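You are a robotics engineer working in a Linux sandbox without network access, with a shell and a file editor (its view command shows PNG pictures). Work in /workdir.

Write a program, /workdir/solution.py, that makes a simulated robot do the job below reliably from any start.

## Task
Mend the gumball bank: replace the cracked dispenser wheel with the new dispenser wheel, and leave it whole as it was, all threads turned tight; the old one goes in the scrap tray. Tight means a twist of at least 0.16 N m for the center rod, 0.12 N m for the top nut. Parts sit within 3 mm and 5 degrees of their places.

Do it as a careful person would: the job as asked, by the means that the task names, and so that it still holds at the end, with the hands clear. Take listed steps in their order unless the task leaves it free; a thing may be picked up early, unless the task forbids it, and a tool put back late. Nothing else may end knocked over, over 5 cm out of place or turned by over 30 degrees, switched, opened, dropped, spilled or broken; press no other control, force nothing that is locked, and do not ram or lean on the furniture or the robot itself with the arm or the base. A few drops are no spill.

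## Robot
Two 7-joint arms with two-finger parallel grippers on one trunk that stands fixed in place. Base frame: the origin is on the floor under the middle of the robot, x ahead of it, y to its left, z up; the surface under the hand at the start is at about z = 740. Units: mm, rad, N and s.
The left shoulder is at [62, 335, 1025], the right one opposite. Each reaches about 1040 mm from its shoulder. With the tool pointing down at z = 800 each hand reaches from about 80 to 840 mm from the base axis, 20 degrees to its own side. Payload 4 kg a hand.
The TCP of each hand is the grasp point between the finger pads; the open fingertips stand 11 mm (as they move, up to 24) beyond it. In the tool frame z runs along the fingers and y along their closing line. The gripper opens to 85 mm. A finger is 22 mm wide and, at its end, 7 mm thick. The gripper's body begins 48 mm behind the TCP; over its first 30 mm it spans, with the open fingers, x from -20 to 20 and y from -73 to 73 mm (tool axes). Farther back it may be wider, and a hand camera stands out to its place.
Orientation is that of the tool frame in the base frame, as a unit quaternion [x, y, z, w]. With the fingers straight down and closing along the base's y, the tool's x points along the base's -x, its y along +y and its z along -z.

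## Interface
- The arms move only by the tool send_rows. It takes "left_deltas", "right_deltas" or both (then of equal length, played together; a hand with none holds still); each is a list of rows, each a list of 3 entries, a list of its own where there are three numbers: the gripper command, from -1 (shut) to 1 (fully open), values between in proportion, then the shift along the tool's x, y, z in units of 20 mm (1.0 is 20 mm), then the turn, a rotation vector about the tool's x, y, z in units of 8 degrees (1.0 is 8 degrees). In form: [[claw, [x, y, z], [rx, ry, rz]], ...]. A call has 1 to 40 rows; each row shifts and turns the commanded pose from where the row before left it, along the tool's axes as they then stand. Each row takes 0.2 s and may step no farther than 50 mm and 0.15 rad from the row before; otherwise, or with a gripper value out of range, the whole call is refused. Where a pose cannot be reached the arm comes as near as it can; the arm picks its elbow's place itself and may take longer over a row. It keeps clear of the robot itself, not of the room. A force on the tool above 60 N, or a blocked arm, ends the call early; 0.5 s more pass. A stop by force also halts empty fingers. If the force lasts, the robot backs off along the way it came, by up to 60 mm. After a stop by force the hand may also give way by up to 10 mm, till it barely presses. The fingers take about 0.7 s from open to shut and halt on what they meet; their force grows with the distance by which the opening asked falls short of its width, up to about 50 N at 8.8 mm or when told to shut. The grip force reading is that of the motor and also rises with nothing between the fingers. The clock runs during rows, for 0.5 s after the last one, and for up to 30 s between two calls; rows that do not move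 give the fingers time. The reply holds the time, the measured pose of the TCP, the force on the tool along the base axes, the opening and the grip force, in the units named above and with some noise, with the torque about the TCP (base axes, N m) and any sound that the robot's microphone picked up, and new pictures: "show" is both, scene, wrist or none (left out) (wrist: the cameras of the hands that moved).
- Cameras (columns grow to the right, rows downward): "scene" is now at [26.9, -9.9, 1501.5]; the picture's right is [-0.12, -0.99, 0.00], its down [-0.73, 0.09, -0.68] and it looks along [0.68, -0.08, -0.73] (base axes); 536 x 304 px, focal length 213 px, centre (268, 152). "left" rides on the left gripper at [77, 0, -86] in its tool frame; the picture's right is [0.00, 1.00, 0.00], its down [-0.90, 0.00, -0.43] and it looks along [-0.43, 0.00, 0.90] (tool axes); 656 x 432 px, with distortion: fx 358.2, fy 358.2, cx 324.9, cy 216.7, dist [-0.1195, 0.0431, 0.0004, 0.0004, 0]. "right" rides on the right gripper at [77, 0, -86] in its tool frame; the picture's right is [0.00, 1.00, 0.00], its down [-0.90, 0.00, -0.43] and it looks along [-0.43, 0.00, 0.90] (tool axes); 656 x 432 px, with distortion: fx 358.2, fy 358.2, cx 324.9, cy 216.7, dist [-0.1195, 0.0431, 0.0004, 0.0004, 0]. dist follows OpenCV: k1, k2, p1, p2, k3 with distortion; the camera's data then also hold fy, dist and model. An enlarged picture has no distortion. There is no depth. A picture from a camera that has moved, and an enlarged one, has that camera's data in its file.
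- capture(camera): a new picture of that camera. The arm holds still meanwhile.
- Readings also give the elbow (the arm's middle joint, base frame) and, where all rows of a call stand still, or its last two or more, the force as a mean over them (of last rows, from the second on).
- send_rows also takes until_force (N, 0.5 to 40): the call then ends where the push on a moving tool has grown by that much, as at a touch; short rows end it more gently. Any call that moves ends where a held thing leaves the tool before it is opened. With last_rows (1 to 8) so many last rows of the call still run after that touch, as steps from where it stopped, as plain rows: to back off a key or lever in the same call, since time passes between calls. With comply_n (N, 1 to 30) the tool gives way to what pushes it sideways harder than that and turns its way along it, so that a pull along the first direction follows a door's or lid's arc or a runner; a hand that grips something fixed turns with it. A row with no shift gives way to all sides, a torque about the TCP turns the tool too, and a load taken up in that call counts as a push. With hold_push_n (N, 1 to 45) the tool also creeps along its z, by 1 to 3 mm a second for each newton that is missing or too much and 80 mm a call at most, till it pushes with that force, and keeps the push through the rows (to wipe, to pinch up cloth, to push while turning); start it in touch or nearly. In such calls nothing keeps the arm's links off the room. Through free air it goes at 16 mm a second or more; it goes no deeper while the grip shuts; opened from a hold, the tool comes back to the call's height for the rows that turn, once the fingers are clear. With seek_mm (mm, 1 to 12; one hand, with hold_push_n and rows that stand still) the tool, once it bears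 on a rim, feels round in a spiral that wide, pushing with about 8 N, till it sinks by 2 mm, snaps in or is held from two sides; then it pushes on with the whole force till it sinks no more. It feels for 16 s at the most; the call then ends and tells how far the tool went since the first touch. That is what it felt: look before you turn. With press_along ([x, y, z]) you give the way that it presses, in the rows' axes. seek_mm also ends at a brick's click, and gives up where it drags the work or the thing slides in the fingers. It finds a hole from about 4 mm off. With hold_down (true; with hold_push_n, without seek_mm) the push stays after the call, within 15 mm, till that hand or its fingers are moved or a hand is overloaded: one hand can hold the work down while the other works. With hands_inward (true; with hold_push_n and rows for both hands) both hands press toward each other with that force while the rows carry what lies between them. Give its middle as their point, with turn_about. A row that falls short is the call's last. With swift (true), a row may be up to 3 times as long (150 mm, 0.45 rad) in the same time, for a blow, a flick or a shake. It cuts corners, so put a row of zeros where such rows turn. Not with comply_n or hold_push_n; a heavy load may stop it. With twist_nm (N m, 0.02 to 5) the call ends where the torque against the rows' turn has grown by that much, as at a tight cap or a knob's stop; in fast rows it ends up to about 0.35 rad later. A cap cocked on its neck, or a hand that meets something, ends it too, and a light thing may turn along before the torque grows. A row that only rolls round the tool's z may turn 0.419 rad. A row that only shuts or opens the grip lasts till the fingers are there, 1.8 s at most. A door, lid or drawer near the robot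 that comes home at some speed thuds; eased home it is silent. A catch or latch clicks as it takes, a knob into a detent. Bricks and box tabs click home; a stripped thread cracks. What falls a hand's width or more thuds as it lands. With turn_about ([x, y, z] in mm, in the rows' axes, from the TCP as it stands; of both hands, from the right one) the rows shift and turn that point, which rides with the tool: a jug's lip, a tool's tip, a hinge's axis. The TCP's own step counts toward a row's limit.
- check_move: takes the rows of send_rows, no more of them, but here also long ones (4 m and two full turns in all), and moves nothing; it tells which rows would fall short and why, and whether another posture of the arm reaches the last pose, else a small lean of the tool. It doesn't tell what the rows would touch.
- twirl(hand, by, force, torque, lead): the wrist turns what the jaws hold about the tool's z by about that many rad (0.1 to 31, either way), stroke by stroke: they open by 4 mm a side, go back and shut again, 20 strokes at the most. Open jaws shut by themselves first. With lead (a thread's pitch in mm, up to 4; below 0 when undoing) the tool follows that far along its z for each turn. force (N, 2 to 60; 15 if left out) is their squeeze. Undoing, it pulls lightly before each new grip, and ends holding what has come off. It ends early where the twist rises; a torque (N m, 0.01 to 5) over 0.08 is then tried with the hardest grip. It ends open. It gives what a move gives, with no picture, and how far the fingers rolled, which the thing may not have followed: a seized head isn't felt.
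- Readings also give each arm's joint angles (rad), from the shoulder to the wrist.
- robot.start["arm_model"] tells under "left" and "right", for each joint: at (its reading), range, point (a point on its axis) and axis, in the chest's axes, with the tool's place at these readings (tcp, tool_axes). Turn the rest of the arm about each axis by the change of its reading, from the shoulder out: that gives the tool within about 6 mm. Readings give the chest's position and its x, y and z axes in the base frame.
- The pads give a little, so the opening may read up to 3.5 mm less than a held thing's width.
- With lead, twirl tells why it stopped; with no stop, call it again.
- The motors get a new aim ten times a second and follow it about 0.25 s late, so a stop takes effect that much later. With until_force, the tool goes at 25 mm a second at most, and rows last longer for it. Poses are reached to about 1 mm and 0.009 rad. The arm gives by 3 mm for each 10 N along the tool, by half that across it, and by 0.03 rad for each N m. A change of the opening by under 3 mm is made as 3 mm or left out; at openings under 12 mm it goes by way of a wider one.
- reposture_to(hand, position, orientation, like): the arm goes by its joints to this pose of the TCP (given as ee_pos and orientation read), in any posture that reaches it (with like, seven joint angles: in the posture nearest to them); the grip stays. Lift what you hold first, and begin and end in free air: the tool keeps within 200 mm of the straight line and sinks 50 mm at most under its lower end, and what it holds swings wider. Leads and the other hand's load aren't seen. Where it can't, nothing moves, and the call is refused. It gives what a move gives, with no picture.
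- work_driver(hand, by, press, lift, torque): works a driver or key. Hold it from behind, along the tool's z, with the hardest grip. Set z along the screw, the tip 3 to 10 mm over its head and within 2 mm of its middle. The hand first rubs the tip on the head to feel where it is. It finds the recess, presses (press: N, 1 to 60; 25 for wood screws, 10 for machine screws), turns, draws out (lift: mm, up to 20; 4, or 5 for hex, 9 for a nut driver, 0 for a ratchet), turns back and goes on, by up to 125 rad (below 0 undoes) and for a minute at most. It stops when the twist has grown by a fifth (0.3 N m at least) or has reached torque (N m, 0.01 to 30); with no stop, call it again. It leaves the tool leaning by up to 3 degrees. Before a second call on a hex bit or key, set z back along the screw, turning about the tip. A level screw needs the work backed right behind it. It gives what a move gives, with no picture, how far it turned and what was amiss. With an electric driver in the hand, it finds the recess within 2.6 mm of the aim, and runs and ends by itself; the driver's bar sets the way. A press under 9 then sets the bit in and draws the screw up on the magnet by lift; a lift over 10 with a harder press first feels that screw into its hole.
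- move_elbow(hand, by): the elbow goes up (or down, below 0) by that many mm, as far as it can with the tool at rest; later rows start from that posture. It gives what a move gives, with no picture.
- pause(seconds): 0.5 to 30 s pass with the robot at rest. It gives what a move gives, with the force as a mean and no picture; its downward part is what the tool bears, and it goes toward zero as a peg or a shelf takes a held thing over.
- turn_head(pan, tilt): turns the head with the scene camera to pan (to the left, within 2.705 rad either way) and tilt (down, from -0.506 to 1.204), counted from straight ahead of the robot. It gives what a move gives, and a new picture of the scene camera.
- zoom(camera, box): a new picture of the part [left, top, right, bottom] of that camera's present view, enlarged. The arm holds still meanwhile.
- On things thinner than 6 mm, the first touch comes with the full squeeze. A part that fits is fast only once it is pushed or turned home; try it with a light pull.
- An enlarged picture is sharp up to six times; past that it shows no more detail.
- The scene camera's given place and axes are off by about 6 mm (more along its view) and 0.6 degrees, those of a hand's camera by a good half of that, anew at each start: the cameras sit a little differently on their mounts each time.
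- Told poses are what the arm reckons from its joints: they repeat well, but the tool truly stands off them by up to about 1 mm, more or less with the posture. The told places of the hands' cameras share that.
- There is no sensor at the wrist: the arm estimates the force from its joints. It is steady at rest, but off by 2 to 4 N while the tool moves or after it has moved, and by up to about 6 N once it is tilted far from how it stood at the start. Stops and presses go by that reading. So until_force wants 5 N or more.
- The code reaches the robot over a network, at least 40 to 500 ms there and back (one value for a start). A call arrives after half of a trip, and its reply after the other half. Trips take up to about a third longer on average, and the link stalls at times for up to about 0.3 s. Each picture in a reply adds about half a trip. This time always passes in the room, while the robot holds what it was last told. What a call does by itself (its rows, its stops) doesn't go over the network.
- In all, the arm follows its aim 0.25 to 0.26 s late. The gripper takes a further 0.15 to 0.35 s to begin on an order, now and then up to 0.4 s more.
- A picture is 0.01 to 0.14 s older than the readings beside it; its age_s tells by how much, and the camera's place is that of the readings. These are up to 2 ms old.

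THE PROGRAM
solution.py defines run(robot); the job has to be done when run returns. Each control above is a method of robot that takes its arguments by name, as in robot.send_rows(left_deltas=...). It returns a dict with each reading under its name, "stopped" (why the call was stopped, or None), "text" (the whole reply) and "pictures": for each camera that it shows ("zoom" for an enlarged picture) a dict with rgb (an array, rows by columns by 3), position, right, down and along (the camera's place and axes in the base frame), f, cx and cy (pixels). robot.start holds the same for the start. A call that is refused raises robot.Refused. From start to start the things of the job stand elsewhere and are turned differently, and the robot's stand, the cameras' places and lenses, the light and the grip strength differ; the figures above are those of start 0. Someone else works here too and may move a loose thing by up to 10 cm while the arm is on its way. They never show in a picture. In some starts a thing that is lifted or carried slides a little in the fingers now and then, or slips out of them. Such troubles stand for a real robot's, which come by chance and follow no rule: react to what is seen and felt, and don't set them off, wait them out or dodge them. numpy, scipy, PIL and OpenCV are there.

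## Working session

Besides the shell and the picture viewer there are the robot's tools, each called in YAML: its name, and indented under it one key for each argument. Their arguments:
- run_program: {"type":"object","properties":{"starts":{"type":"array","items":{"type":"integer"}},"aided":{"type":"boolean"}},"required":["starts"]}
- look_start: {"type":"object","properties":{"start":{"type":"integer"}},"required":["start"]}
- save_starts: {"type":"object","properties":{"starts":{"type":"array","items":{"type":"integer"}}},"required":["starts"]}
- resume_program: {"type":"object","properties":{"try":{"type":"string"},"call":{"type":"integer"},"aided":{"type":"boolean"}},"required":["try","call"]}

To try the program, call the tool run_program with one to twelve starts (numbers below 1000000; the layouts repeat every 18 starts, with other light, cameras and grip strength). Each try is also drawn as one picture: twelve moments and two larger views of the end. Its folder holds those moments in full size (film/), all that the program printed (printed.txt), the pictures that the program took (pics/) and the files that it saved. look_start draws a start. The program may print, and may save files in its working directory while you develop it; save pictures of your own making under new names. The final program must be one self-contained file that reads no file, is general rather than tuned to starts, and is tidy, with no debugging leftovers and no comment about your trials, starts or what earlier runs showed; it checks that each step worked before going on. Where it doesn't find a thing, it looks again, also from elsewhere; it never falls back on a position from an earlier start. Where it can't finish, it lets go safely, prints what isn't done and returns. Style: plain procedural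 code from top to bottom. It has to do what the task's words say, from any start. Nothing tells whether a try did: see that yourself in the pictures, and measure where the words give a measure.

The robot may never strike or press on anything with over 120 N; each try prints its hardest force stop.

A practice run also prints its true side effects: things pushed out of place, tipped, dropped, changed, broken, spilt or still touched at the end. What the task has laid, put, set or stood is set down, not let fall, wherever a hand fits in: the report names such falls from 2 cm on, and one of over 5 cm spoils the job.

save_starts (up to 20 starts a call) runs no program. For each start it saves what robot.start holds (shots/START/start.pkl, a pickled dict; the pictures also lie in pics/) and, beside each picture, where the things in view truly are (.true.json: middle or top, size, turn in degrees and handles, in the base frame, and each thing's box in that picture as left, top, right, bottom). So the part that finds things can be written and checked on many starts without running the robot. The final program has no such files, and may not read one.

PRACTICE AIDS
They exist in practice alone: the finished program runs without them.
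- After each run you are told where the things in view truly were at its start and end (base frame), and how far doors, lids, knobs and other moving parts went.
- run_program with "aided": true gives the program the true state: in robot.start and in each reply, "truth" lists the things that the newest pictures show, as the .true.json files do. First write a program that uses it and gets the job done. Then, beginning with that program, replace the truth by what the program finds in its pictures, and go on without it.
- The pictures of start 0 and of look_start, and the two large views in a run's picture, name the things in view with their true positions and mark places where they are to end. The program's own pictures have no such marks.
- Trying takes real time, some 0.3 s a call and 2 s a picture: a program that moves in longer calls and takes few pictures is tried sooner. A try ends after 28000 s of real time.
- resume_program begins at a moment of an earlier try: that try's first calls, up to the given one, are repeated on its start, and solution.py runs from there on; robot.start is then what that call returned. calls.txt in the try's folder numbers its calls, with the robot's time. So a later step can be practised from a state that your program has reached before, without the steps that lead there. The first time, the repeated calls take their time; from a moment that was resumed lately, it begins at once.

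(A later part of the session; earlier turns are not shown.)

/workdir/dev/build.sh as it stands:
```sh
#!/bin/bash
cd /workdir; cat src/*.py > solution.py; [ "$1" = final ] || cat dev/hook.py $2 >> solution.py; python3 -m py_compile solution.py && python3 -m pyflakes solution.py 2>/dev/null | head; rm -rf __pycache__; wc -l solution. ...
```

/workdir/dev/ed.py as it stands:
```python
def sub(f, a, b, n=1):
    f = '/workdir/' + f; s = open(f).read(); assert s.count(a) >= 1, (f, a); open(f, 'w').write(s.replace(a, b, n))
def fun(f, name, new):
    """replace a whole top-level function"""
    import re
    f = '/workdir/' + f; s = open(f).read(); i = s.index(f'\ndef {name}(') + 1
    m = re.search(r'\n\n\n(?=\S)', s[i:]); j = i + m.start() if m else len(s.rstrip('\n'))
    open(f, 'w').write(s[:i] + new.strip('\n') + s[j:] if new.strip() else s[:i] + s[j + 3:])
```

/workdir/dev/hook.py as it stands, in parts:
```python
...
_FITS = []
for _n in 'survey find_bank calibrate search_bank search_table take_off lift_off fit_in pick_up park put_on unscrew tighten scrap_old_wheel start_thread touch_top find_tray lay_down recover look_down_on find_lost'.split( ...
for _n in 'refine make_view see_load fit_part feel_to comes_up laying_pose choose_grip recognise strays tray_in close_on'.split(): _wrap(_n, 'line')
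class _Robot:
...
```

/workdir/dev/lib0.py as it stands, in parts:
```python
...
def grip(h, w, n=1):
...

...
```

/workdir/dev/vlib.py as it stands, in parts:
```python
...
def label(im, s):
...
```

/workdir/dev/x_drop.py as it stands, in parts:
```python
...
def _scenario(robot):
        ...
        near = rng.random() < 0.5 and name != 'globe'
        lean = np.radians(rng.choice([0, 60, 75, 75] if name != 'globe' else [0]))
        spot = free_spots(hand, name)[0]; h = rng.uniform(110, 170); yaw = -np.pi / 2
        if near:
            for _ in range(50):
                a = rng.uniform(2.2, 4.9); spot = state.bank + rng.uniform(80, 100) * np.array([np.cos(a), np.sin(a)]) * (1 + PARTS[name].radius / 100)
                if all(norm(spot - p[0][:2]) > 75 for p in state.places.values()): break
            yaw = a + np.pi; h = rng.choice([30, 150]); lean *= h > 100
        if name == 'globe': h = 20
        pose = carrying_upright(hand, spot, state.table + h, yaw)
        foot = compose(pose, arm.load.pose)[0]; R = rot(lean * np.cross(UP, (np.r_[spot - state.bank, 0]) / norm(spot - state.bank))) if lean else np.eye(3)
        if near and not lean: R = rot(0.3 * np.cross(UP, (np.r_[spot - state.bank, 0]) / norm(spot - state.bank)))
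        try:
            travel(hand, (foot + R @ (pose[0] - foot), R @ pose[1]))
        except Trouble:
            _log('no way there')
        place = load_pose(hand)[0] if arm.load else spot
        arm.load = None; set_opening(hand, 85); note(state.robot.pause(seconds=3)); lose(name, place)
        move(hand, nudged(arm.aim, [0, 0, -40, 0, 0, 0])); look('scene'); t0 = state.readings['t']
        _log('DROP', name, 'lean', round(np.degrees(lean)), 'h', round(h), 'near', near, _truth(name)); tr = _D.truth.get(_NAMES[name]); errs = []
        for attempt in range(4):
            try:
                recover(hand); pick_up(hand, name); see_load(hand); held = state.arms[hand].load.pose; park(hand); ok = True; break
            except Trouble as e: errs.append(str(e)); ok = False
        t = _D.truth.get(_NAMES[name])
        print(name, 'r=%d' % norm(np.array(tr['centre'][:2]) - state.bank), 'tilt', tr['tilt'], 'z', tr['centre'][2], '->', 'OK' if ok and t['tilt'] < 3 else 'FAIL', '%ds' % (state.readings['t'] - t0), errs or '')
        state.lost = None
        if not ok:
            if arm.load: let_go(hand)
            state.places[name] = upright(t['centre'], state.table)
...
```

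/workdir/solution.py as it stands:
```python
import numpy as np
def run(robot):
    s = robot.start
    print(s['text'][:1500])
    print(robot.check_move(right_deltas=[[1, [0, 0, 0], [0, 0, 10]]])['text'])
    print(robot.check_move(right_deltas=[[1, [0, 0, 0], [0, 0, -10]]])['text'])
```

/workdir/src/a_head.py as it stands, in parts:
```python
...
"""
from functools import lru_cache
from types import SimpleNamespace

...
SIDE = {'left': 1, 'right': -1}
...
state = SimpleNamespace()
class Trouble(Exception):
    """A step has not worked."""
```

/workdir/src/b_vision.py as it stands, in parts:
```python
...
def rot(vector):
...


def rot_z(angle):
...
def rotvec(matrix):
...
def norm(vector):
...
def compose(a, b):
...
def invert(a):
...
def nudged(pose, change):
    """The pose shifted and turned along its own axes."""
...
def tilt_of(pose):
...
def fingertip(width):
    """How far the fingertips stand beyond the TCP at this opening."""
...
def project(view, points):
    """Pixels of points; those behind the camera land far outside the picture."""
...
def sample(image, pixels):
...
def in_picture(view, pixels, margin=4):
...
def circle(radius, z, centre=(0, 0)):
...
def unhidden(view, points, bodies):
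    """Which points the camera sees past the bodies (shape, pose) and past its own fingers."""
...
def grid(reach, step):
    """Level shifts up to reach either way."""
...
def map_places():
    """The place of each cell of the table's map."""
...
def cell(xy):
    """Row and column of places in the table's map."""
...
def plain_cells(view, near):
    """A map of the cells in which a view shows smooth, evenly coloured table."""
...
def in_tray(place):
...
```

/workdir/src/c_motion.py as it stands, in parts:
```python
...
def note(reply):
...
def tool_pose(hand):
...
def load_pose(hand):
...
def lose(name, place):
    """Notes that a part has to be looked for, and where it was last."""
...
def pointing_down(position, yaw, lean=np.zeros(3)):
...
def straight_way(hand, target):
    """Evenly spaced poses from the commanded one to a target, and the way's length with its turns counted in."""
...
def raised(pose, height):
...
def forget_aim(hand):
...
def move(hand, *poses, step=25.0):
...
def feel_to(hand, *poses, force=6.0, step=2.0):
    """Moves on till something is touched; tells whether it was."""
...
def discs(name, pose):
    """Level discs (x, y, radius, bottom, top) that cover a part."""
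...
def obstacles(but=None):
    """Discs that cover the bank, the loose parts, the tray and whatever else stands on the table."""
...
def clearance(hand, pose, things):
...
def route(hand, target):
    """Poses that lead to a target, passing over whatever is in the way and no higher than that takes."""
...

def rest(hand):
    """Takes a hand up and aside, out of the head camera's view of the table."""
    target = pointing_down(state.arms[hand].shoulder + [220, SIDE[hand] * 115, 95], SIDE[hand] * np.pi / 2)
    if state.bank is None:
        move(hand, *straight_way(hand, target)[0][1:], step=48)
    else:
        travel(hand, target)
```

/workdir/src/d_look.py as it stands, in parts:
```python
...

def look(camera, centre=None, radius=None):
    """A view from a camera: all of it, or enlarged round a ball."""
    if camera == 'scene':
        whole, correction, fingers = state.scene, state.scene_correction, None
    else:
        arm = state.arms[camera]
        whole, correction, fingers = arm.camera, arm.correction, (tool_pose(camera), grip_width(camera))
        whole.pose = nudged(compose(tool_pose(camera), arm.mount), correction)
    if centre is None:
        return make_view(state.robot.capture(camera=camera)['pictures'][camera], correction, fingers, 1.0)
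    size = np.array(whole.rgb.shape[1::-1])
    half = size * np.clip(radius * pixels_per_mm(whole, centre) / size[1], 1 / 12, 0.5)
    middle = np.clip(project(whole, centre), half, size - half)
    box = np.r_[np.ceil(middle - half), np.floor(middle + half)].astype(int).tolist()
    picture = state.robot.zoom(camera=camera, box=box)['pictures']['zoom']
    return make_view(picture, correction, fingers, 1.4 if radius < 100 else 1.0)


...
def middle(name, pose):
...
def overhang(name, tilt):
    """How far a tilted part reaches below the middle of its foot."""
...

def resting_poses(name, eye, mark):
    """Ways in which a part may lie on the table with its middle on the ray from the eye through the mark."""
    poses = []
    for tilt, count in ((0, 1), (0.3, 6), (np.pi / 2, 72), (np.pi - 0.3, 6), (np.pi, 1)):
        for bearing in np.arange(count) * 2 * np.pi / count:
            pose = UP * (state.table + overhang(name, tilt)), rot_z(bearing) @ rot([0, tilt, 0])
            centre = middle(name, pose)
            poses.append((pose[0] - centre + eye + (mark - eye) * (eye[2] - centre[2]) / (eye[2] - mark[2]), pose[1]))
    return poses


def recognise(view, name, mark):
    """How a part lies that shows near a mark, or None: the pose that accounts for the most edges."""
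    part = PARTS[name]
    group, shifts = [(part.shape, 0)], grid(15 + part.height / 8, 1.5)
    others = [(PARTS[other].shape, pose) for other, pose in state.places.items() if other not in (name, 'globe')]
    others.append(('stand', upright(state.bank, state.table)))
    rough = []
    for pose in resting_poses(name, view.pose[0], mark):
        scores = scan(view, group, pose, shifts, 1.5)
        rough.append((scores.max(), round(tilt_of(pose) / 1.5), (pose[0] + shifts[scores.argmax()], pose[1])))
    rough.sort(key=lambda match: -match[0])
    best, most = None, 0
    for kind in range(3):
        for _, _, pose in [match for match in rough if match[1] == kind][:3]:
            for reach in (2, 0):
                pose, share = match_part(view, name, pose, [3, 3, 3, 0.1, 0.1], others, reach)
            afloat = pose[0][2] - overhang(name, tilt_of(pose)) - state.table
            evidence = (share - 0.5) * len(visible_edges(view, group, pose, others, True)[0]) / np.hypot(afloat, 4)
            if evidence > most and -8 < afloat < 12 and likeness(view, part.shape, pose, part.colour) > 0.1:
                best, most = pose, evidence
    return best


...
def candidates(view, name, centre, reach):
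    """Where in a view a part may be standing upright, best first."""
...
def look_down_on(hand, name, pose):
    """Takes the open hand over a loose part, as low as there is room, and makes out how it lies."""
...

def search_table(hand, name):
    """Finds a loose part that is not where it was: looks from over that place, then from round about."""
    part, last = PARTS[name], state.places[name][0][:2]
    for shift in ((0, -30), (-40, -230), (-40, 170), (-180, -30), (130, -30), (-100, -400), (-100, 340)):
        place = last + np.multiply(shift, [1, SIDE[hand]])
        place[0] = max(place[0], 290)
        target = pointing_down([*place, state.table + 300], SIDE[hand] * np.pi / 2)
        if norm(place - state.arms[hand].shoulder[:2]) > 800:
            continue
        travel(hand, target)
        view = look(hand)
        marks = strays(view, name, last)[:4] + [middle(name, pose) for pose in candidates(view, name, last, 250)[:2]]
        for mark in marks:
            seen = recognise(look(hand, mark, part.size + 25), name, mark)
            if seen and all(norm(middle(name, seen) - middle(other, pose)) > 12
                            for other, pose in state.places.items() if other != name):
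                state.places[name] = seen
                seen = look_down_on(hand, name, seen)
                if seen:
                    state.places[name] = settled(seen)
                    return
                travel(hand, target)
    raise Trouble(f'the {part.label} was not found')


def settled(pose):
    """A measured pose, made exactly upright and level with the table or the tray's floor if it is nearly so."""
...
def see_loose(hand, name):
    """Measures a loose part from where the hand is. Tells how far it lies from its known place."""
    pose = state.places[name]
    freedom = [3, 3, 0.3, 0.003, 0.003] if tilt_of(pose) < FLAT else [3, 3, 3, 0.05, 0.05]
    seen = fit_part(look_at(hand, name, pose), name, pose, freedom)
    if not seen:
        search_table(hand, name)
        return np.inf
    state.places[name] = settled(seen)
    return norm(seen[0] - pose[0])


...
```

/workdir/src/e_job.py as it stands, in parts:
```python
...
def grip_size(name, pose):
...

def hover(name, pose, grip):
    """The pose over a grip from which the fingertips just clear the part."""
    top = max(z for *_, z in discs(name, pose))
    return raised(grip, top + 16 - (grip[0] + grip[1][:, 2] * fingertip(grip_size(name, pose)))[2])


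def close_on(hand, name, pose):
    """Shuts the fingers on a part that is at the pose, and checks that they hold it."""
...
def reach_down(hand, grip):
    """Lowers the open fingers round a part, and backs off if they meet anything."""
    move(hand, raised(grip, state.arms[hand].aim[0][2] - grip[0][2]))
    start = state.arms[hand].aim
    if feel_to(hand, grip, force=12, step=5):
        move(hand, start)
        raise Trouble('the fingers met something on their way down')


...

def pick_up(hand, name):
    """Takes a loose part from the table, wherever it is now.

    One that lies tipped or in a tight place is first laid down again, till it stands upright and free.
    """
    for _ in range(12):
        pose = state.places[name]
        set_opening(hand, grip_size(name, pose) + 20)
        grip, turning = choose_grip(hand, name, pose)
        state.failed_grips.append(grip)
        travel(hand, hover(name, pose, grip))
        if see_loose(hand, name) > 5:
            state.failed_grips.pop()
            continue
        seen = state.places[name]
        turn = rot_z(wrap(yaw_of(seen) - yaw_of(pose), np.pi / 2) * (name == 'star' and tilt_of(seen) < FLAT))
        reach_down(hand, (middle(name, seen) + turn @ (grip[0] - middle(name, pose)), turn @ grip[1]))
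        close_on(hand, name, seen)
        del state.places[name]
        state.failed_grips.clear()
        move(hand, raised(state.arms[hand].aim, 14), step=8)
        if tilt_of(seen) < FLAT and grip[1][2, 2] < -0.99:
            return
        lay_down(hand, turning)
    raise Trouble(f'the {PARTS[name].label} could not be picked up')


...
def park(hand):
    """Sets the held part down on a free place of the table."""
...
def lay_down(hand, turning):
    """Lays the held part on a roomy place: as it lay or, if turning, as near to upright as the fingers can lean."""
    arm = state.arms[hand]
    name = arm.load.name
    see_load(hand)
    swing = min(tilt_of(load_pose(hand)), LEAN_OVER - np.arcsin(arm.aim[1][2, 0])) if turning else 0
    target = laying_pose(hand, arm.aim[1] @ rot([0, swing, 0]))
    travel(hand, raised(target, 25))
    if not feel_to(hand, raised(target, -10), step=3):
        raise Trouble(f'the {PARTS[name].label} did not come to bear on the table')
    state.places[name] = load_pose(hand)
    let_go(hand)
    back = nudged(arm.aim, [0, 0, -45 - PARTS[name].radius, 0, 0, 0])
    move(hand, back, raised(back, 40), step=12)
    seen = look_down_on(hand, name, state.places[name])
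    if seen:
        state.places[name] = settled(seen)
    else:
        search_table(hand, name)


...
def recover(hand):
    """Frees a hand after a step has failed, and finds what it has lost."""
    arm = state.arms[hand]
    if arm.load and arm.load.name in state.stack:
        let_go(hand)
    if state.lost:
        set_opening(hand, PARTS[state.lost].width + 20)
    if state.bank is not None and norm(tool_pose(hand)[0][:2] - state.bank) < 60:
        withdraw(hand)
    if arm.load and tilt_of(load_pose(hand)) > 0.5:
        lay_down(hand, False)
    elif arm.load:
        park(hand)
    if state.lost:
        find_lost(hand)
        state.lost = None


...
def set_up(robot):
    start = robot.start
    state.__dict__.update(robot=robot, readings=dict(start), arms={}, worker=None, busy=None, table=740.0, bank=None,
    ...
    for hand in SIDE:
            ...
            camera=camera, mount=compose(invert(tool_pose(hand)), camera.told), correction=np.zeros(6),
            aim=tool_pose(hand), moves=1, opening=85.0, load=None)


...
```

```bash
cd /workdir; python3 - <<'E'
exec(open('dev/ed.py').read())
M, L, J, V = 'src/c_motion.py', 'src/d_look.py', 'src/e_job.py', 'src/b_vision.py'
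sub(L, "def look(camera, centre=None, radius=None):", "def look(camera, centre=None, radius=None):")
sub(L, "['pictures'][camera], correction, fingers, 1.0)", "['pictures'][camera], correction, fingers, 1.4)")
fun(L, 'resting_poses', '''
def resting_poses(name, eye, mark):
    """Ways in which a part may lie on the table with its middle on the ray from the eye through the mark."""
    tilts = [(0, 1), (np.pi / 2, 72)] + [(0.3, 6), (np.pi - 0.3, 6), (np.pi, 1)] * (name not in ('globe', 'rod'))
    poses = []
    for tilt, count in tilts:
        for bearing in np.arange(count) * 2 * np.pi / count:
            pose = UP * (state.table + overhang(name, tilt)), rot_z(bearing) @ rot([0, tilt, 0])
            centre = middle(name, pose)
            poses.append((pose[0] - centre + eye + (mark - eye) * (eye[2] - centre[2]) / (eye[2] - mark[2]), pose[1]))
    return poses


def plausible(name, pose):
    """Whether a part could lie so: near the table's level, and not where the bank or another part is."""
    centre, core = middle(name, pose), 0.8 * min(PARTS[name].radius, PARTS[name].height / 2)
    return (-8 < pose[0][2] - overhang(name, tilt_of(pose)) - state.table < 12
            and norm(centre[:2] - state.bank) > 62 + core
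            and all(norm(centre - middle(other, place)) > 5 + core for other, place in state.places.items()
                    if other != name))
''')
sub(L, "grid(15 + part.height / 8, 1.5)", "grid(30 if in_tray(mark) else 15 + part.height / 8, 1.5)")
sub(L, "if evidence > most and -8 < afloat < 12 and likeness", "if evidence > most and plausible(name, pose) and likeness")
fun(L, 'strays', '''
def known_pixels(view, name):
    """A mask of where the things of known place show in a view, but for this part."""
    mask, (eye, axes) = np.zeros(view.rgb.shape[:2], np.uint8), view.pose
    for x, y, radius, bottom, top in obstacles(name):
        rims = np.vstack([circle(radius + 5, z, (x, y))[0] for z in np.linspace(max(bottom, state.table), top, 4)])
        pixels = project(view, rims[(rims - eye) @ axes[:, 2] > 30])
        if len(pixels):
            cv2.fillConvexPoly(mask, cv2.convexHull(pixels.astype(np.int32)), 1)
    return mask


def likely_marks(view, name, near):
    """Marks on the table at which a view shows something besides the things known, or the outline of this part."""
    points, known = np.dstack([map_places(), np.full(MAP.shape, state.table)]), known_pixels(view, name)
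    pixels = project(view, points)
    odd = ~plain_cells(view, near) & in_picture(view, pixels, 8) & (state.room > 0) & (sample(known, pixels) == 0)
    odd[odd] = unhidden(view, points[odd], [])
    labels, count = ndimage.label(ndimage.binary_opening(odd, np.ones((2, 2))))
    marks = [points[labels == index].mean(0) for index in range(1, count + 1) if (labels == index).sum() > 11]
    marks = sorted(marks, key=lambda mark: norm(mark[:2] - near))[:4]
    view.gx[known > 0], view.gy[known > 0] = 0, 0
    shapes = [middle(name, pose) for pose in candidates(view, name, near, 250) if state.room[cell(pose[0])] > 0]
    return shapes[:3] + marks if name == 'globe' else marks + shapes[:2]
''')
fun(L, 'search_table', '''
def search_table(hand, name):
    """Finds a loose part that is not where it was: looks from over that place, then from round about."""
    part, last = PARTS[name], state.places[name][0][:2]
    more = [np.r_[last, state.table + part.height / 2]]
    more += [np.r_[state.tray, state.table + 10]] * (norm(state.tray - last) < 200)
    for shift in ((0, -30), (-40, -230), (-40, 170), (-180, -30), (130, -30), (-100, -400), (-100, 340)):
        place = last + np.multiply(shift, [1, SIDE[hand]])
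        place[0] = max(place[0], 290)
        target = pointing_down([*place, state.table + 300], SIDE[hand] * np.pi / 2)
        if norm(place - state.arms[hand].shoulder[:2]) > 800:
            continue
        travel(hand, target)
        view = look(hand)
        for mark in likely_marks(view, name, last) + more:
            seen = in_picture(view, project(view, mark)) and recognise(look(hand, mark, part.size + 25), name, mark)
            if seen:
                seen = look_down_on(hand, name, seen)
                if seen:
                    state.places[name] = settled(seen)
                    return
                travel(hand, target)
    raise Trouble(f'the {part.label} was not found')
''')
sub(L, "    if not seen:\n        search_table(hand, name)\n        return np.inf\n", "    if not seen:\n        search_table(hand, name)\n        return np.inf\n")
fun(M, 'travel', '''
def untwist(hand):
    """Takes a hand up and then, by the arm's joints, to its resting place in its usual posture."""
    arm = state.arms[hand]
    forget_aim(hand)
    move(hand, raised(arm.aim, max(0, state.table + 380 - arm.aim[0][2])))
    position, rotation = rest_pose(hand)
    note(state.robot.reposture_to(hand=hand, position=position.tolist(), like=arm.posture,
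                                  orientation=Rotation.from_matrix(rotation).as_quat().tolist()))
    forget_aim(hand)


def travel(hand, target):
    """Goes to a pose; feels its way down into it where there is little room."""
    for attempt in range(2):
        if attempt or state.readings[hand + '_joint angles'][5] < 0:
            untwist(hand)
        poses = route(hand, target)
        cramped = len(poses) > 1 and clearance(hand, poses[-1], obstacles()) < 0
        move(hand, *poses[:len(poses) - cramped], step=36 if state.arms[hand].load else 48)
        if cramped and feel_to(hand, poses[-1], force=10, step=5):
            move(hand, poses[-2])
            raise Trouble(f'the {hand} hand met something on its way down')
        error = compose(invert(poses[-1]), tool_pose(hand))
        if norm(error[0]) < 8 and norm(rotvec(error[1])) < 0.08:
            return
    raise Trouble(f'the {hand} arm cannot reach {np.round(target[0])}')


def rest_pose(hand):
    return pointing_down(state.arms[hand].shoulder + [220, SIDE[hand] * 115, 95], SIDE[hand] * np.pi / 2)
''')
fun(M, 'rest', '''
def rest(hand):
    """Takes a hand up and aside, out of the head camera's view of the table."""
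    if state.bank is None:
        move(hand, *straight_way(hand, rest_pose(hand))[0][1:], step=48)
        state.arms[hand].posture = list(state.readings[hand + '_joint angles'])
    else:
        travel(hand, rest_pose(hand))
''')
sub(J, "aim=tool_pose(hand), moves=1, opening=85.0, load=None)", "aim=tool_pose(hand), moves=1, opening=85.0, load=None, posture=None)")
fun(J, 'hover', '''
def hover(name, pose, grip):
    """The pose, back along the fingers from a grip, in which the fingertips just clear the part."""
    top = max(z for *_, z in discs(name, pose))
    rise = top + 16 - (grip[0] + grip[1][:, 2] * fingertip(grip_size(name, pose)))[2]
    return nudged(grip, [0, 0, rise / grip[1][2, 2], 0, 0, 0])
''')
sub(J, "    move(hand, raised(grip, state.arms[hand].aim[0][2] - grip[0][2]))\n", "    move(hand, nudged(grip, [0, 0, (state.arms[hand].aim[0] - grip[0]) @ grip[1][:, 2], 0, 0, 0]))\n")
sub(J, """        move(hand, raised(state.arms[hand].aim, 14), step=8)
        if tilt_of(seen) < FLAT and grip[1][2, 2] < -0.99:
            return
        lay_down(hand, turning)
""", """        move(hand, nudged(state.arms[hand].aim, [0, 0, -14 if held_straight(hand) else -50, 0, 0, 0]), step=8)
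        if held_straight(hand):
            return
        lay_down(hand, turning)
""")
sub(J, "def pick_up(", '''def held_straight(hand):
    """Whether the held part is upright between upright fingers, in its usual grip."""
    load = state.arms[hand].load
    return load.pose[1][2, 2] < -0.99 and load.width < PARTS[load.name].width + 5


def pick_up(''')
sub(J, """    if not feel_to(hand, raised(target, -10), step=3):
        raise Trouble(f'the {PARTS[name].label} did not come to bear on the table')
""", """    if not feel_to(hand, raised(target, -10 - PARTS[name].radius), step=3):
        raise Trouble(f'the {PARTS[name].label} did not come to bear on the table')
""")
sub(J, """    if arm.load and tilt_of(load_pose(hand)) > 0.5:
        lay_down(hand, False)
    elif arm.load:
        park(hand)
""", """    if arm.load and held_straight(hand):
        park(hand)
    elif arm.load:
        lay_down(hand, False)
""")
sub(J, """    for _ in range(12):
        pose = state.places[name]
        set_opening""", """    if state.failed_grips:
        search_table(hand, name)
    for _ in range(12):
        pose = state.places[name]
        set_opening""")
sub('dev/hook.py', 'recognise strays', 'recognise likely_marks')
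sub('dev/hook.py', 'look_down_on find_lost', 'look_down_on find_lost untwist')
E
dev/build.sh dev dev/x_drop.py; grep -n "def look_down_on" -A12 src/d_look.py
```

```text
1770 solution.py
345:def look_down_on(hand, name, pose):
346-    """Takes the open hand over a loose part, as low as there is room, and makes out how it lies."""
347-    centre, things = middle(name, pose), obstacles(name)
348-    top, yaws = max(z for *_, z in discs(name, pose)), by_comfort(hand, np.arange(12) * np.pi / 6)
349-    for height in (50, 110, 170, 250):
350-        target = roomiest(hand, [pointing_down([*centre[:2], top + height], yaw) for yaw in yaws], things)
351-        if clearance(hand, target, things) > 8:
352-            break
353-    travel(hand, target)
354-    return recognise(look(hand, centre, PARTS[name].size + 15), name, centre)
355-
356-
357-def search_table(hand, name):
```

```bash
cd /workdir; python3 - <<'E'
exec(open('dev/ed.py').read())
L = 'src/d_look.py'
sub(L, "    for height in (50, 110, 170, 250):", "    for height in (50, 110, 170, 250)[len(state.failed_grips) % 3:]:")
sub(L, '''as low as there is room, and makes out how it lies."""''', '''as low as there is room, and makes out how it lies.

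    After a grip on it has failed, the look is from another height.
    """''')
sub('dev/x_drop.py', "        state.lost = None\n", "        state.lost = None; state.failed_grips.clear()\n")
sub('dev/x_drop.py', "if name == 'globe': h = 20", "if name == 'globe': h = 20; off = rng.uniform(-70, 70, 2)\n        else: off = 0")
sub('dev/x_drop.py', "lose(name, place)", "lose(name, place[:2] + off)")
E
dev/build.sh dev dev/x_drop.py
```

```text
1774 solution.py
```

run_program:
  starts: [0,1,2,4,7,9,10,13]
  aided: true

```text
start 0: the program ran to its end; ended at 774 s after 396 calls; force stops 0; side effects: gb baffle is still touched; picture: runs/020_start0/film.png
truly, at the start (base frame, mm): new dispenser wheel middle [608.0, -255.0, 750.0], turned -27.0 degrees; baffle cone middle [625.0, -100.0, 849.0], turned -90.0 degrees; stirrer star middle [625.0, -100.0, 863.0], turned -90.0 degrees; clear globe middle [625.0, -100.0, 884.0], turned -90.0 degrees; neck collar middle [625.0, -100.0, 937.0], turned -90.0 degrees; domed lid middle [625.0, -100.0, 949.0], turned -90.0 degrees; center rod middle [625.0, -100.0, 918.0], turned -90.0 degrees; top nut middle [625.0, -100.0, 967.0], turned -90.0 degrees; cracked dispenser wheel middle [625.0, -100.0, 832.0], turned -90.0 degrees; scrap top [745.0, 245.0, 744.0], turned -84.0 degrees; gumball bank stand middle [624.0, -100.0, 810.0], turned -90.0 degrees
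truly, at the end (base frame, mm): new dispenser wheel middle [608.0, -255.0, 750.0], turned -27.0 degrees; baffle cone middle [445.0, -172.0, 1101.0], turned -86.0 degrees; stirrer star middle [510.0, -429.0, 746.0], turned -46.0 degrees; clear globe middle [440.0, -31.0, 791.0], turned -90.0 degrees; neck collar middle [612.0, -354.0, 748.0], turned -166.0 degrees; domed lid middle [440.0, -189.0, 750.0], turned -120.0 degrees; center rod middle [399.0, -340.0, 789.0], turned -170.0 degrees; top nut middle [510.0, -260.0, 748.0], turned 35.0 degrees; cracked dispenser wheel middle [625.0, -100.0, 832.0], turned -90.0 degrees; scrap top [745.0, 245.0, 744.0], turned -84.0 degrees; gumball bank stand middle [625.0, -100.0, 810.0], turned -90.0 degrees
nut r=96 tilt 180 z 748.0 -> OK 88s 
lid r=104 tilt 0 z 750.0 -> OK 58s 
collar r=120 tilt 171 z 752.0 -> OK 91s 
globe r=198 tilt 0 z 791.0 -> OK 23s 
rod r=475 tilt 90 z 753.0 -> OK 60s 
star r=349 tilt 0 z 746.0 -> OK 27s 
            ^^^^^^^^^^^^^^^^^^^^^^^^^^^^^^^^^^^^^^^^^^^^^^^^^^^^^^^^^^^^^^
  File "solution.py", line 1718, in call
    r = getattr(s._r, n)(**k); _D.calls += 1
           ~~~~~~~~~~~~^^
Refused: it found no way there; nothing moved

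start 1: the program ran to its end; ended at 640 s after 299 calls; force stops 0; side effects: gb rod is still touched; picture: runs/020_start1/film.png
truly, at the start (base frame, mm): new dispenser wheel middle [586.0, -240.0, 750.0], turned -37.0 degrees; baffle cone middle [575.0, 0.0, 849.0], turned -90.0 degrees; stirrer star middle [575.0, 0.0, 863.0], turned -90.0 degrees; clear globe middle [575.0, 0.0, 884.0], turned -90.0 degrees; neck collar middle [575.0, 0.0, 937.0], turned -90.0 degrees; domed lid middle [575.0, 0.0, 949.0], turned -90.0 degrees; center rod middle [575.0, 0.0, 918.0], turned -90.0 degrees; top nut middle [575.0, 0.0, 967.0], turned -90.0 degrees; cracked dispenser wheel middle [575.0, 0.0, 832.0], turned -90.0 degrees; scrap top [539.0, 226.0, 744.0], turned -119.0 degrees; scrap tray middle [539.0, 226.0, 755.0], turned -119.0 degrees; gumball bank stand middle [574.0, 0.0, 810.0], turned -90.0 degrees
truly, at the end (base frame, mm): new dispenser wheel middle [586.0, -240.0, 750.0], turned -37.0 degrees; baffle cone middle [574.0, 0.0, 849.0], turned -90.0 degrees; stirrer star middle [574.0, 0.0, 863.0], turned -90.0 degrees; clear globe middle [392.0, 70.0, 791.0], turned -90.0 degrees; neck collar middle [492.0, -250.0, 748.0], turned 165.0 degrees; domed lid middle [391.0, -90.0, 750.0], turned -96.0 degrees; center rod middle [433.0, -153.0, 1108.0], turned 26.0 degrees; top nut middle [461.0, -159.0, 748.0], turned 85.0 degrees; cracked dispenser wheel middle [575.0, 0.0, 832.0], turned -90.0 degrees; scrap top [539.0, 226.0, 744.0], turned -119.0 degrees; gumball bank stand middle [574.0, 0.0, 810.0], turned -90.0 degrees
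nut r=158 tilt 180 z 748.0 -> OK 104s 
lid r=91 tilt 10 z 752.0 -> OK 45s 
collar r=168 tilt 162 z 756.0 -> OK 79s 
globe r=194 tilt 0 z 791.0 -> OK 22s 
            ^^^^^^^^^^^^^^^^^^^^^^^^^^^^^^^^^^^^^^^^^^^^^^^^^^^^^^^^^^^^^^
  File "solution.py", line 1718, in call
    r = getattr(s._r, n)(**k); _D.calls += 1
           ~~~~~~~~~~~~^^
Refused: it found no way there; nothing moved

start 2: the program ran to its end; ended at 240 s after 100 calls; force stops 0; side effects: gb lid is still touched; picture: runs/020_start2/film.png
truly, at the start (base frame, mm): new dispenser wheel middle [657.0, -210.0, 750.0], turned 171.0 degrees; baffle cone middle [625.0, 0.0, 849.0], turned -90.0 degrees; stirrer star middle [625.0, 0.0, 863.0], turned -90.0 degrees; clear globe middle [625.0, 0.0, 884.0], turned -90.0 degrees; neck collar middle [625.0, 0.0, 937.0], turned -90.0 degrees; domed lid middle [625.0, 0.0, 949.0], turned -90.0 degrees; center rod middle [625.0, 0.0, 918.0], turned -90.0 degrees; top nut middle [625.0, 0.0, 967.0], turned -90.0 degrees; cracked dispenser wheel middle [625.0, 0.0, 832.0], turned -90.0 degrees; scrap top [800.0, 286.0, 744.0], turned -101.0 degrees; gumball bank stand middle [624.0, 0.0, 810.0], turned -90.0 degrees
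truly, at the end (base frame, mm): new dispenser wheel middle [657.0, -210.0, 750.0], turned 171.0 degrees; baffle cone middle [625.0, 0.0, 849.0], turned -90.0 degrees; stirrer star middle [625.0, 0.0, 863.0], turned -90.0 degrees; clear globe middle [625.0, 0.0, 884.0], turned -90.0 degrees; neck collar middle [625.0, 0.0, 937.0], turned -90.0 degrees; domed lid middle [467.0, -79.0, 1110.0], turned -81.0 degrees; center rod middle [625.0, 0.0, 918.0], turned -90.0 degrees; top nut middle [509.0, -159.0, 748.0], turned 37.0 degrees; cracked dispenser wheel middle [625.0, 0.0, 832.0], turned -90.0 degrees; scrap top [800.0, 286.0, 744.0], turned -101.0 degrees; gumball bank stand middle [625.0, 0.0, 810.0], turned -90.0 degrees
nut r=281 tilt 0 z 748.0 -> OK 29s 
            ^^^^^^^^^^^^^^^^^^^^^^^^^^^^^^^^^^^^^^^^^^^^^^^^^^^^^^^^^^^^^^
  File "solution.py", line 1718, in call
    r = getattr(s._r, n)(**k); _D.calls += 1
           ~~~~~~~~~~~~^^
Refused: it found no way there; nothing moved

start 4: the program ran to its end; ended at 1202 s after 513 calls; force stops 0; side effects: gb stirrer on the floor; gb baffle is still touched; picture: runs/020_start4/film.png
truly, at the start (base frame, mm): new dispenser wheel middle [665.0, -183.0, 750.0], turned 139.0 degrees; baffle cone middle [625.0, 0.0, 849.0], turned -90.0 degrees; stirrer star middle [625.0, 0.0, 863.0], turned -90.0 degrees; clear globe middle [625.0, 0.0, 884.0], turned -90.0 degrees; neck collar middle [625.0, 0.0, 937.0], turned -90.0 degrees; domed lid middle [625.0, 0.0, 949.0], turned -90.0 degrees; center rod middle [625.0, 0.0, 918.0], turned -90.0 degrees; top nut middle [625.0, 0.0, 967.0], turned -90.0 degrees; cracked dispenser wheel middle [625.0, 0.0, 832.0], turned -90.0 degrees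; scrap top [624.0, 316.0, 744.0], turned -87.0 degrees
truly, at the end (base frame, mm): new dispenser wheel middle [665.0, -183.0, 750.0], turned 139.0 degrees; baffle cone middle [422.0, -46.0, 1106.0], turned -84.0 degrees; stirrer star middle [95.0, -261.0, 6.0], turned 93.0 degrees; clear globe middle [390.0, -252.0, 791.0], turned -89.0 degrees; neck collar middle [431.0, 8.0, 748.0], turned 45.0 degrees; domed lid middle [450.0, -91.0, 750.0], turned -89.0 degrees; center rod middle [559.0, -311.0, 789.0], turned -172.0 degrees; top nut middle [529.0, -171.0, 748.0], turned 144.0 degrees; cracked dispenser wheel middle [625.0, 0.0, 832.0], turned -90.0 degrees; scrap top [624.0, 316.0, 744.0], turned -87.0 degrees; gumball bank stand middle [625.0, 0.0, 810.0], turned -90.0 degrees
nut r=230 tilt 180 z 748.0 -> OK 79s 
lid r=104 tilt 0 z 750.0 -> OK 49s 
collar r=217 tilt 180 z 748.0 -> OK 60s 
globe r=345 tilt 0 z 791.0 -> OK 24s 
rod r=396 tilt 90 z 753.0 -> OK 82s 
star r=591 tilt 0 z 6.0 -> FAIL 416s ['the stirrer star was not found', 'the stirrer star was not found', 'the stirrer star was not found', 'the stirrer star was not found']
            ^^^^^^^^^^^^^^^^^^^^^^^^^^^^^^^^^^^^^^^^^^^^^^^^^^^^^^^^^^^^^^
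  File "solution.py", line 1718, in call
    r = getattr(s._r, n)(**k); _D.calls += 1
           ~~~~~~~~~~~~^^
Refused: it found no way there; nothing moved

start 7: the program ran to its end; ended at 979 s after 428 calls; force stops 0; side effects: none; picture: runs/020_start7/film.png
truly, at the start (base frame, mm): new dispenser wheel middle [598.0, -213.0, 750.0], turned 17.0 degrees; baffle cone middle [575.0, -50.0, 849.0], turned -90.0 degrees; stirrer star middle [575.0, -50.0, 863.0], turned -90.0 degrees; clear globe middle [575.0, -50.0, 884.0], turned -90.0 degrees; neck collar middle [575.0, -50.0, 937.0], turned -90.0 degrees; domed lid middle [575.0, -50.0, 949.0], turned -90.0 degrees; center rod middle [575.0, -50.0, 918.0], turned -90.0 degrees; top nut middle [575.0, -50.0, 967.0], turned -90.0 degrees; cracked dispenser wheel middle [575.0, -50.0, 832.0], turned -90.0 degrees; scrap top [715.0, 173.0, 744.0], turned -123.0 degrees
truly, at the end (base frame, mm): new dispenser wheel middle [598.0, -213.0, 750.0], turned 17.0 degrees; baffle cone middle [299.0, -140.0, 747.0], turned 11.0 degrees; stirrer star middle [460.0, -369.0, 746.0], turned 135.0 degrees; clear globe middle [389.0, 20.0, 791.0], turned -90.0 degrees; neck collar middle [510.0, -288.0, 748.0], turned -120.0 degrees; domed lid middle [390.0, -139.0, 750.0], turned -115.0 degrees; center rod middle [350.0, -290.0, 789.0], turned 3.0 degrees; top nut middle [459.0, -209.0, 748.0], turned 37.0 degrees; cracked dispenser wheel middle [448.0, 171.0, 750.0], turned -90.0 degrees; scrap top [715.0, 173.0, 744.0], turned -123.0 degrees; gumball bank stand middle [575.0, -50.0, 810.0], turned -90.0 degrees; scrap tray middle [715.0, 173.0, 755.0], turned -123.0 degrees
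nut r=201 tilt 85 z 753.0 -> OK 99s 
lid r=105 tilt 0 z 750.0 -> OK 70s 
collar r=107 tilt 0 z 748.0 -> OK 71s 
globe r=203 tilt 0 z 791.0 -> OK 32s 
rod r=326 tilt 0 z 789.0 -> OK 31s 
star r=310 tilt 0 z 746.0 -> OK 44s 
cone r=129 tilt 0 z 747.0 -> OK 66s 
old r=403 tilt 0 z 750.0 -> OK 46s

start 9: the program ran to its end; ended at 578 s after 260 calls; force stops 0; side effects: gb collar on the floor; picture: runs/020_start9/film.png
truly, at the start (base frame, mm): new dispenser wheel middle [461.0, -313.0, 750.0], turned 147.0 degrees; baffle cone middle [625.0, -100.0, 849.0], turned -90.0 degrees; stirrer star middle [625.0, -100.0, 863.0], turned -90.0 degrees; clear globe middle [625.0, -100.0, 884.0], turned -90.0 degrees; neck collar middle [625.0, -100.0, 937.0], turned -90.0 degrees; domed lid middle [625.0, -100.0, 949.0], turned -90.0 degrees; center rod middle [625.0, -100.0, 918.0], turned -90.0 degrees; top nut middle [625.0, -100.0, 967.0], turned -90.0 degrees; cracked dispenser wheel middle [625.0, -100.0, 832.0], turned -90.0 degrees; scrap top [684.0, 301.0, 744.0], turned -75.0 degrees; gumball bank stand middle [624.0, -100.0, 810.0], turned -90.0 degrees
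truly, at the end (base frame, mm): new dispenser wheel middle [461.0, -313.0, 750.0], turned 147.0 degrees; baffle cone middle [625.0, -100.0, 849.0], turned -90.0 degrees; stirrer star middle [625.0, -100.0, 863.0], turned -90.0 degrees; clear globe middle [624.0, -100.0, 884.0], turned -90.0 degrees; domed lid middle [460.0, -211.0, 750.0], turned -88.0 degrees; center rod middle [625.0, -100.0, 918.0], turned -90.0 degrees; top nut middle [561.0, -290.0, 748.0], turned -40.0 degrees; cracked dispenser wheel middle [625.0, -100.0, 832.0], turned -90.0 degrees; scrap top [684.0, 301.0, 744.0], turned -75.0 degrees; gumball bank stand middle [625.0, -100.0, 810.0], turned -90.0 degrees
nut r=186 tilt 0 z 748.0 -> OK 33s 
lid r=95 tilt 9 z 752.0 -> OK 32s 
collar r=214 tilt 0 z 8.0 -> FAIL 234s ['the neck collar was not found', 'the neck collar was not found', 'the neck collar was not found', 'the neck collar was not found']
^^^^^^^^^^^^^^^^^^^^^^^^^^^^^^^^^^^^^^^^^^^^^^^^^^^^^^^^^^^
  File "solution.py", line 596, in move
    send(hand, rows_through(hand, poses, step) + [row(hand)])
    ~~~~^^^^^^^^^^^^^^^^^^^^^^^^^^^^^^^^^^^^^^^^^^^^^^^^^^^^^
  File "solution.py", line 589, in send
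    raise Trouble(f'the {PARTS[name].label} slipped out of the fingers')
<run_path>.Trouble: the clear globe slipped out of the fingers

start 10: the program ran to its end; ended at 1009 s after 440 calls; force stops 0; side effects: none; picture: runs/020_start10/film.png
truly, at the start (base frame, mm): new dispenser wheel middle [539.0, -210.0, 750.0], turned -24.0 degrees; baffle cone middle [575.0, 50.0, 849.0], turned -90.0 degrees; stirrer star middle [575.0, 50.0, 863.0], turned -90.0 degrees; clear globe middle [575.0, 50.0, 884.0], turned -90.0 degrees; neck collar middle [575.0, 50.0, 937.0], turned -90.0 degrees; domed lid middle [575.0, 50.0, 949.0], turned -90.0 degrees; center rod middle [575.0, 50.0, 918.0], turned -90.0 degrees; top nut middle [575.0, 50.0, 967.0], turned -90.0 degrees; cracked dispenser wheel middle [575.0, 50.0, 832.0], turned -90.0 degrees; scrap top [745.0, 306.0, 744.0], turned -123.0 degrees
truly, at the end (base frame, mm): new dispenser wheel middle [539.0, -210.0, 750.0], turned -24.0 degrees; baffle cone middle [360.0, -260.0, 747.0], turned -112.0 degrees; stirrer star middle [490.0, -290.0, 746.0], turned -60.0 degrees; clear globe middle [400.0, 139.0, 791.0], turned -90.0 degrees; neck collar middle [387.0, -120.0, 748.0], turned 111.0 degrees; domed lid middle [389.0, -21.0, 750.0], turned -94.0 degrees; center rod middle [309.0, -130.0, 789.0], turned 61.0 degrees; top nut middle [450.0, -99.0, 748.0], turned -66.0 degrees; cracked dispenser wheel middle [576.0, 50.0, 832.0], turned -90.0 degrees; scrap top [745.0, 306.0, 744.0], turned -123.0 degrees; gumball bank stand middle [575.0, 50.0, 810.0], turned -90.0 degrees; scrap tray middle [745.0, 306.0, 755.0], turned -123.0 degrees; gumball bank leaflet middle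 [780.0, -228.0, 873.0], turned -95.0 degrees
nut r=157 tilt 180 z 748.0 -> OK 167s 
lid r=105 tilt 0 z 750.0 -> OK 67s 
collar r=232 tilt 0 z 748.0 -> OK 34s 
globe r=196 tilt 0 z 791.0 -> OK 30s 
rod r=160 tilt 80 z 758.0 -> OK 116s 
star r=100 tilt 0 z 746.0 -> OK 40s 
cone r=377 tilt 0 z 747.0 -> OK 29s 
^^^^^^^^^^^^^^^^^^^^^^^^^^^^^^^^^^^^^^^^^^^^^^^^^^^^^^^^^
  File "solution.py", line 596, in move
    send(hand, rows_through(hand, poses, step) + [row(hand)])
    ~~~~^^^^^^^^^^^^^^^^^^^^^^^^^^^^^^^^^^^^^^^^^^^^^^^^^^^^^
  File "solution.py", line 589, in send
    raise Trouble(f'the {PARTS[name].label} slipped out of the fingers')
<run_path>.Trouble: the cracked wheel slipped out of the fingers

start 13: the program ran to its end; ended at 1095 s after 484 calls; force stops 0; side effects: none; picture: runs/020_start13/film.png
truly, at the start (base frame, mm): new dispenser wheel middle [674.0, -294.0, 750.0], turned -7.0 degrees; baffle cone middle [575.0, -50.0, 849.0], turned -90.0 degrees; stirrer star middle [575.0, -50.0, 863.0], turned -90.0 degrees; clear globe middle [575.0, -50.0, 884.0], turned -90.0 degrees; neck collar middle [575.0, -50.0, 937.0], turned -90.0 degrees; domed lid middle [575.0, -50.0, 949.0], turned -90.0 degrees; center rod middle [575.0, -50.0, 918.0], turned -90.0 degrees; top nut middle [575.0, -50.0, 967.0], turned -90.0 degrees; cracked dispenser wheel middle [575.0, -50.0, 832.0], turned -90.0 degrees; scrap top [704.0, 318.0, 744.0], turned -114.0 degrees; gumball bank stand middle [574.0, -50.0, 810.0], turned -90.0 degrees
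truly, at the end (base frame, mm): new dispenser wheel middle [674.0, -294.0, 750.0], turned -7.0 degrees; baffle cone middle [410.0, 59.0, 747.0], turned -97.0 degrees; stirrer star middle [300.0, -142.0, 746.0], turned 46.0 degrees; clear globe middle [339.0, -302.0, 791.0], turned -90.0 degrees; neck collar middle [379.0, -41.0, 748.0], turned 36.0 degrees; domed lid middle [396.0, -143.0, 750.0], turned 84.0 degrees; center rod middle [509.0, -361.0, 789.0], turned 116.0 degrees; top nut middle [478.0, -221.0, 748.0], turned -174.0 degrees; cracked dispenser wheel middle [490.0, 129.0, 750.0], turned -81.0 degrees; scrap top [704.0, 318.0, 744.0], turned -114.0 degrees; gumball bank stand middle [575.0, -50.0, 810.0], turned -90.0 degrees; scrap tray middle [704.0, 318.0, 755.0], turned -114.0 degrees
nut r=184 tilt 85 z 753.0 -> OK 95s 
lid r=254 tilt 180 z 750.0 -> OK 70s 
collar r=212 tilt 180 z 748.0 -> OK 68s 
globe r=345 tilt 0 z 791.0 -> OK 30s 
rod r=163 tilt 90 z 753.0 -> OK 120s 
star r=290 tilt 0 z 746.0 -> OK 38s 
cone r=106 tilt 0 z 747.0 -> OK 67s 
old r=120 tilt 0 z 750.0 -> OK 80s
```

```bash
cd /workdir; tail -3 runs/020_start2/calls.txt; grep -c untwist runs/020_start*/log.txt; cat > solution.py <<'E'
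import numpy as np
from scipy.spatial.transform import Rotation as R
def run(robot):
    s = robot.start
    print(s['right_ee_pos'], s['right_orientation'], s['right_joint angles'])
    like = [0.73, -0.15, 0.18, 1.75, 0.0, 1.53, 0.3]
    for pos in ([282, -450, 1120], [450, -350, 1200], s['right_ee_pos'], [600, -450, 1200], [450, -200, 1300]):
        for yaw in (-1.57, -2.6, -4.0, 0):
            q = (R.from_rotvec([0, 0, yaw]) * R.from_matrix(np.diag([-1., 1, -1]))).as_quat().tolist()
            try:
                r = robot.reposture_to(hand='right', position=list(pos), orientation=q, like=like[:6] + [2.6 + yaw])
                print('OK', pos, yaw, r['right_joint angles'], r['t'] - s['t']); return
            except robot.Refused as e: print(pos, yaw, e)
    r = robot.reposture_to(hand='right', position=[282, -450, 1120], orientation=q)
    print('OK plain', r['right_joint angles'])
E
```

```text
97 231.4 s send_rows
98 236.4 s send_rows
99 239.8 s send_rows
runs/020_start0/log.txt:4
runs/020_start1/log.txt:6
runs/020_start10/log.txt:1
runs/020_start13/log.txt:0
runs/020_start2/log.txt:4
runs/020_start4/log.txt:5
runs/020_start7/log.txt:0
runs/020_start9/log.txt:1
```

resume_program:
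  try: "020_start2"
  call: 99
  aided: true

```text
start 2: the program ran to its end; ended at 249 s after 3 calls; force stops 0; side effects: gb lid is still touched; picture: runs/021_start2/film.png
truly, at the start (base frame, mm): new dispenser wheel middle [657.0, -210.0, 750.0], turned 171.0 degrees; baffle cone middle [625.0, 0.0, 849.0], turned -90.0 degrees; stirrer star middle [625.0, 0.0, 863.0], turned -90.0 degrees; clear globe middle [625.0, 0.0, 884.0], turned -90.0 degrees; neck collar middle [625.0, 0.0, 937.0], turned -90.0 degrees; domed lid middle [625.0, 0.0, 949.0], turned -90.0 degrees; center rod middle [625.0, 0.0, 918.0], turned -90.0 degrees; top nut middle [625.0, 0.0, 967.0], turned -90.0 degrees; cracked dispenser wheel middle [625.0, 0.0, 832.0], turned -90.0 degrees; scrap top [800.0, 286.0, 744.0], turned -101.0 degrees; gumball bank stand middle [624.0, 0.0, 810.0], turned -90.0 degrees
truly, at the end (base frame, mm): new dispenser wheel middle [657.0, -210.0, 750.0], turned 171.0 degrees; baffle cone middle [625.0, 0.0, 849.0], turned -90.0 degrees; clear globe middle [625.0, 0.0, 884.0], turned -90.0 degrees; neck collar middle [625.0, 0.0, 937.0], turned -90.0 degrees; domed lid middle [283.0, -450.0, 1103.0], turned 131.0 degrees; center rod middle [625.0, 0.0, 918.0], turned -90.0 degrees; top nut middle [509.0, -159.0, 748.0], turned 37.0 degrees; cracked dispenser wheel middle [625.0, 0.0, 832.0], turned -90.0 degrees; scrap top [800.0, 286.0, 744.0], turned -101.0 degrees
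[454.5, -84.2, 1120.9] [0.641, 0.64, 0.4, 0.141] [2.677, 0.298, 2.356, 2.135, -0.667, 0.403, 1.679]
[282, -450, 1120] -1.57 it found no way there; nothing moved
[282, -450, 1120] -2.6 it found no way there; nothing moved
OK [282, -450, 1120] -4.0 [0.827, -0.368, 0.894, 1.778, 0.288, 1.595, -0.815] 9.599999999999994
```

```bash
cd /workdir; python3 - <<'E'
exec(open('dev/ed.py').read())
M = 'src/c_motion.py'
fun(M, 'untwist', '''
def untwist(hand):
    """Takes a hand up and then, by the arm's joints, to its resting place in its usual posture, if there is a way."""
    arm = state.arms[hand]
    forget_aim(hand)
    move(hand, raised(arm.aim, max(0, state.table + 380 - arm.aim[0][2])))
    for shift, yaw in product(([0, 0, 0], [200, 0, 80]), (1.6, 4.0, 2.6, 0.3)):
        position, rotation = pointing_down(rest_pose(hand)[0] + shift, SIDE[hand] * yaw)
        with suppress(state.robot.Refused):
            note(state.robot.reposture_to(hand=hand, position=position.tolist(), like=arm.posture[:6] + [2.6 - yaw],
                                          orientation=Rotation.from_matrix(rotation).as_quat().tolist()))
            break
    forget_aim(hand)
''')
sub('src/a_head.py', "from functools import lru_cache\n", "from contextlib import suppress\nfrom functools import lru_cache\nfrom itertools import product\n")
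E
dev/build.sh
```

```text
1740 solution.py
```

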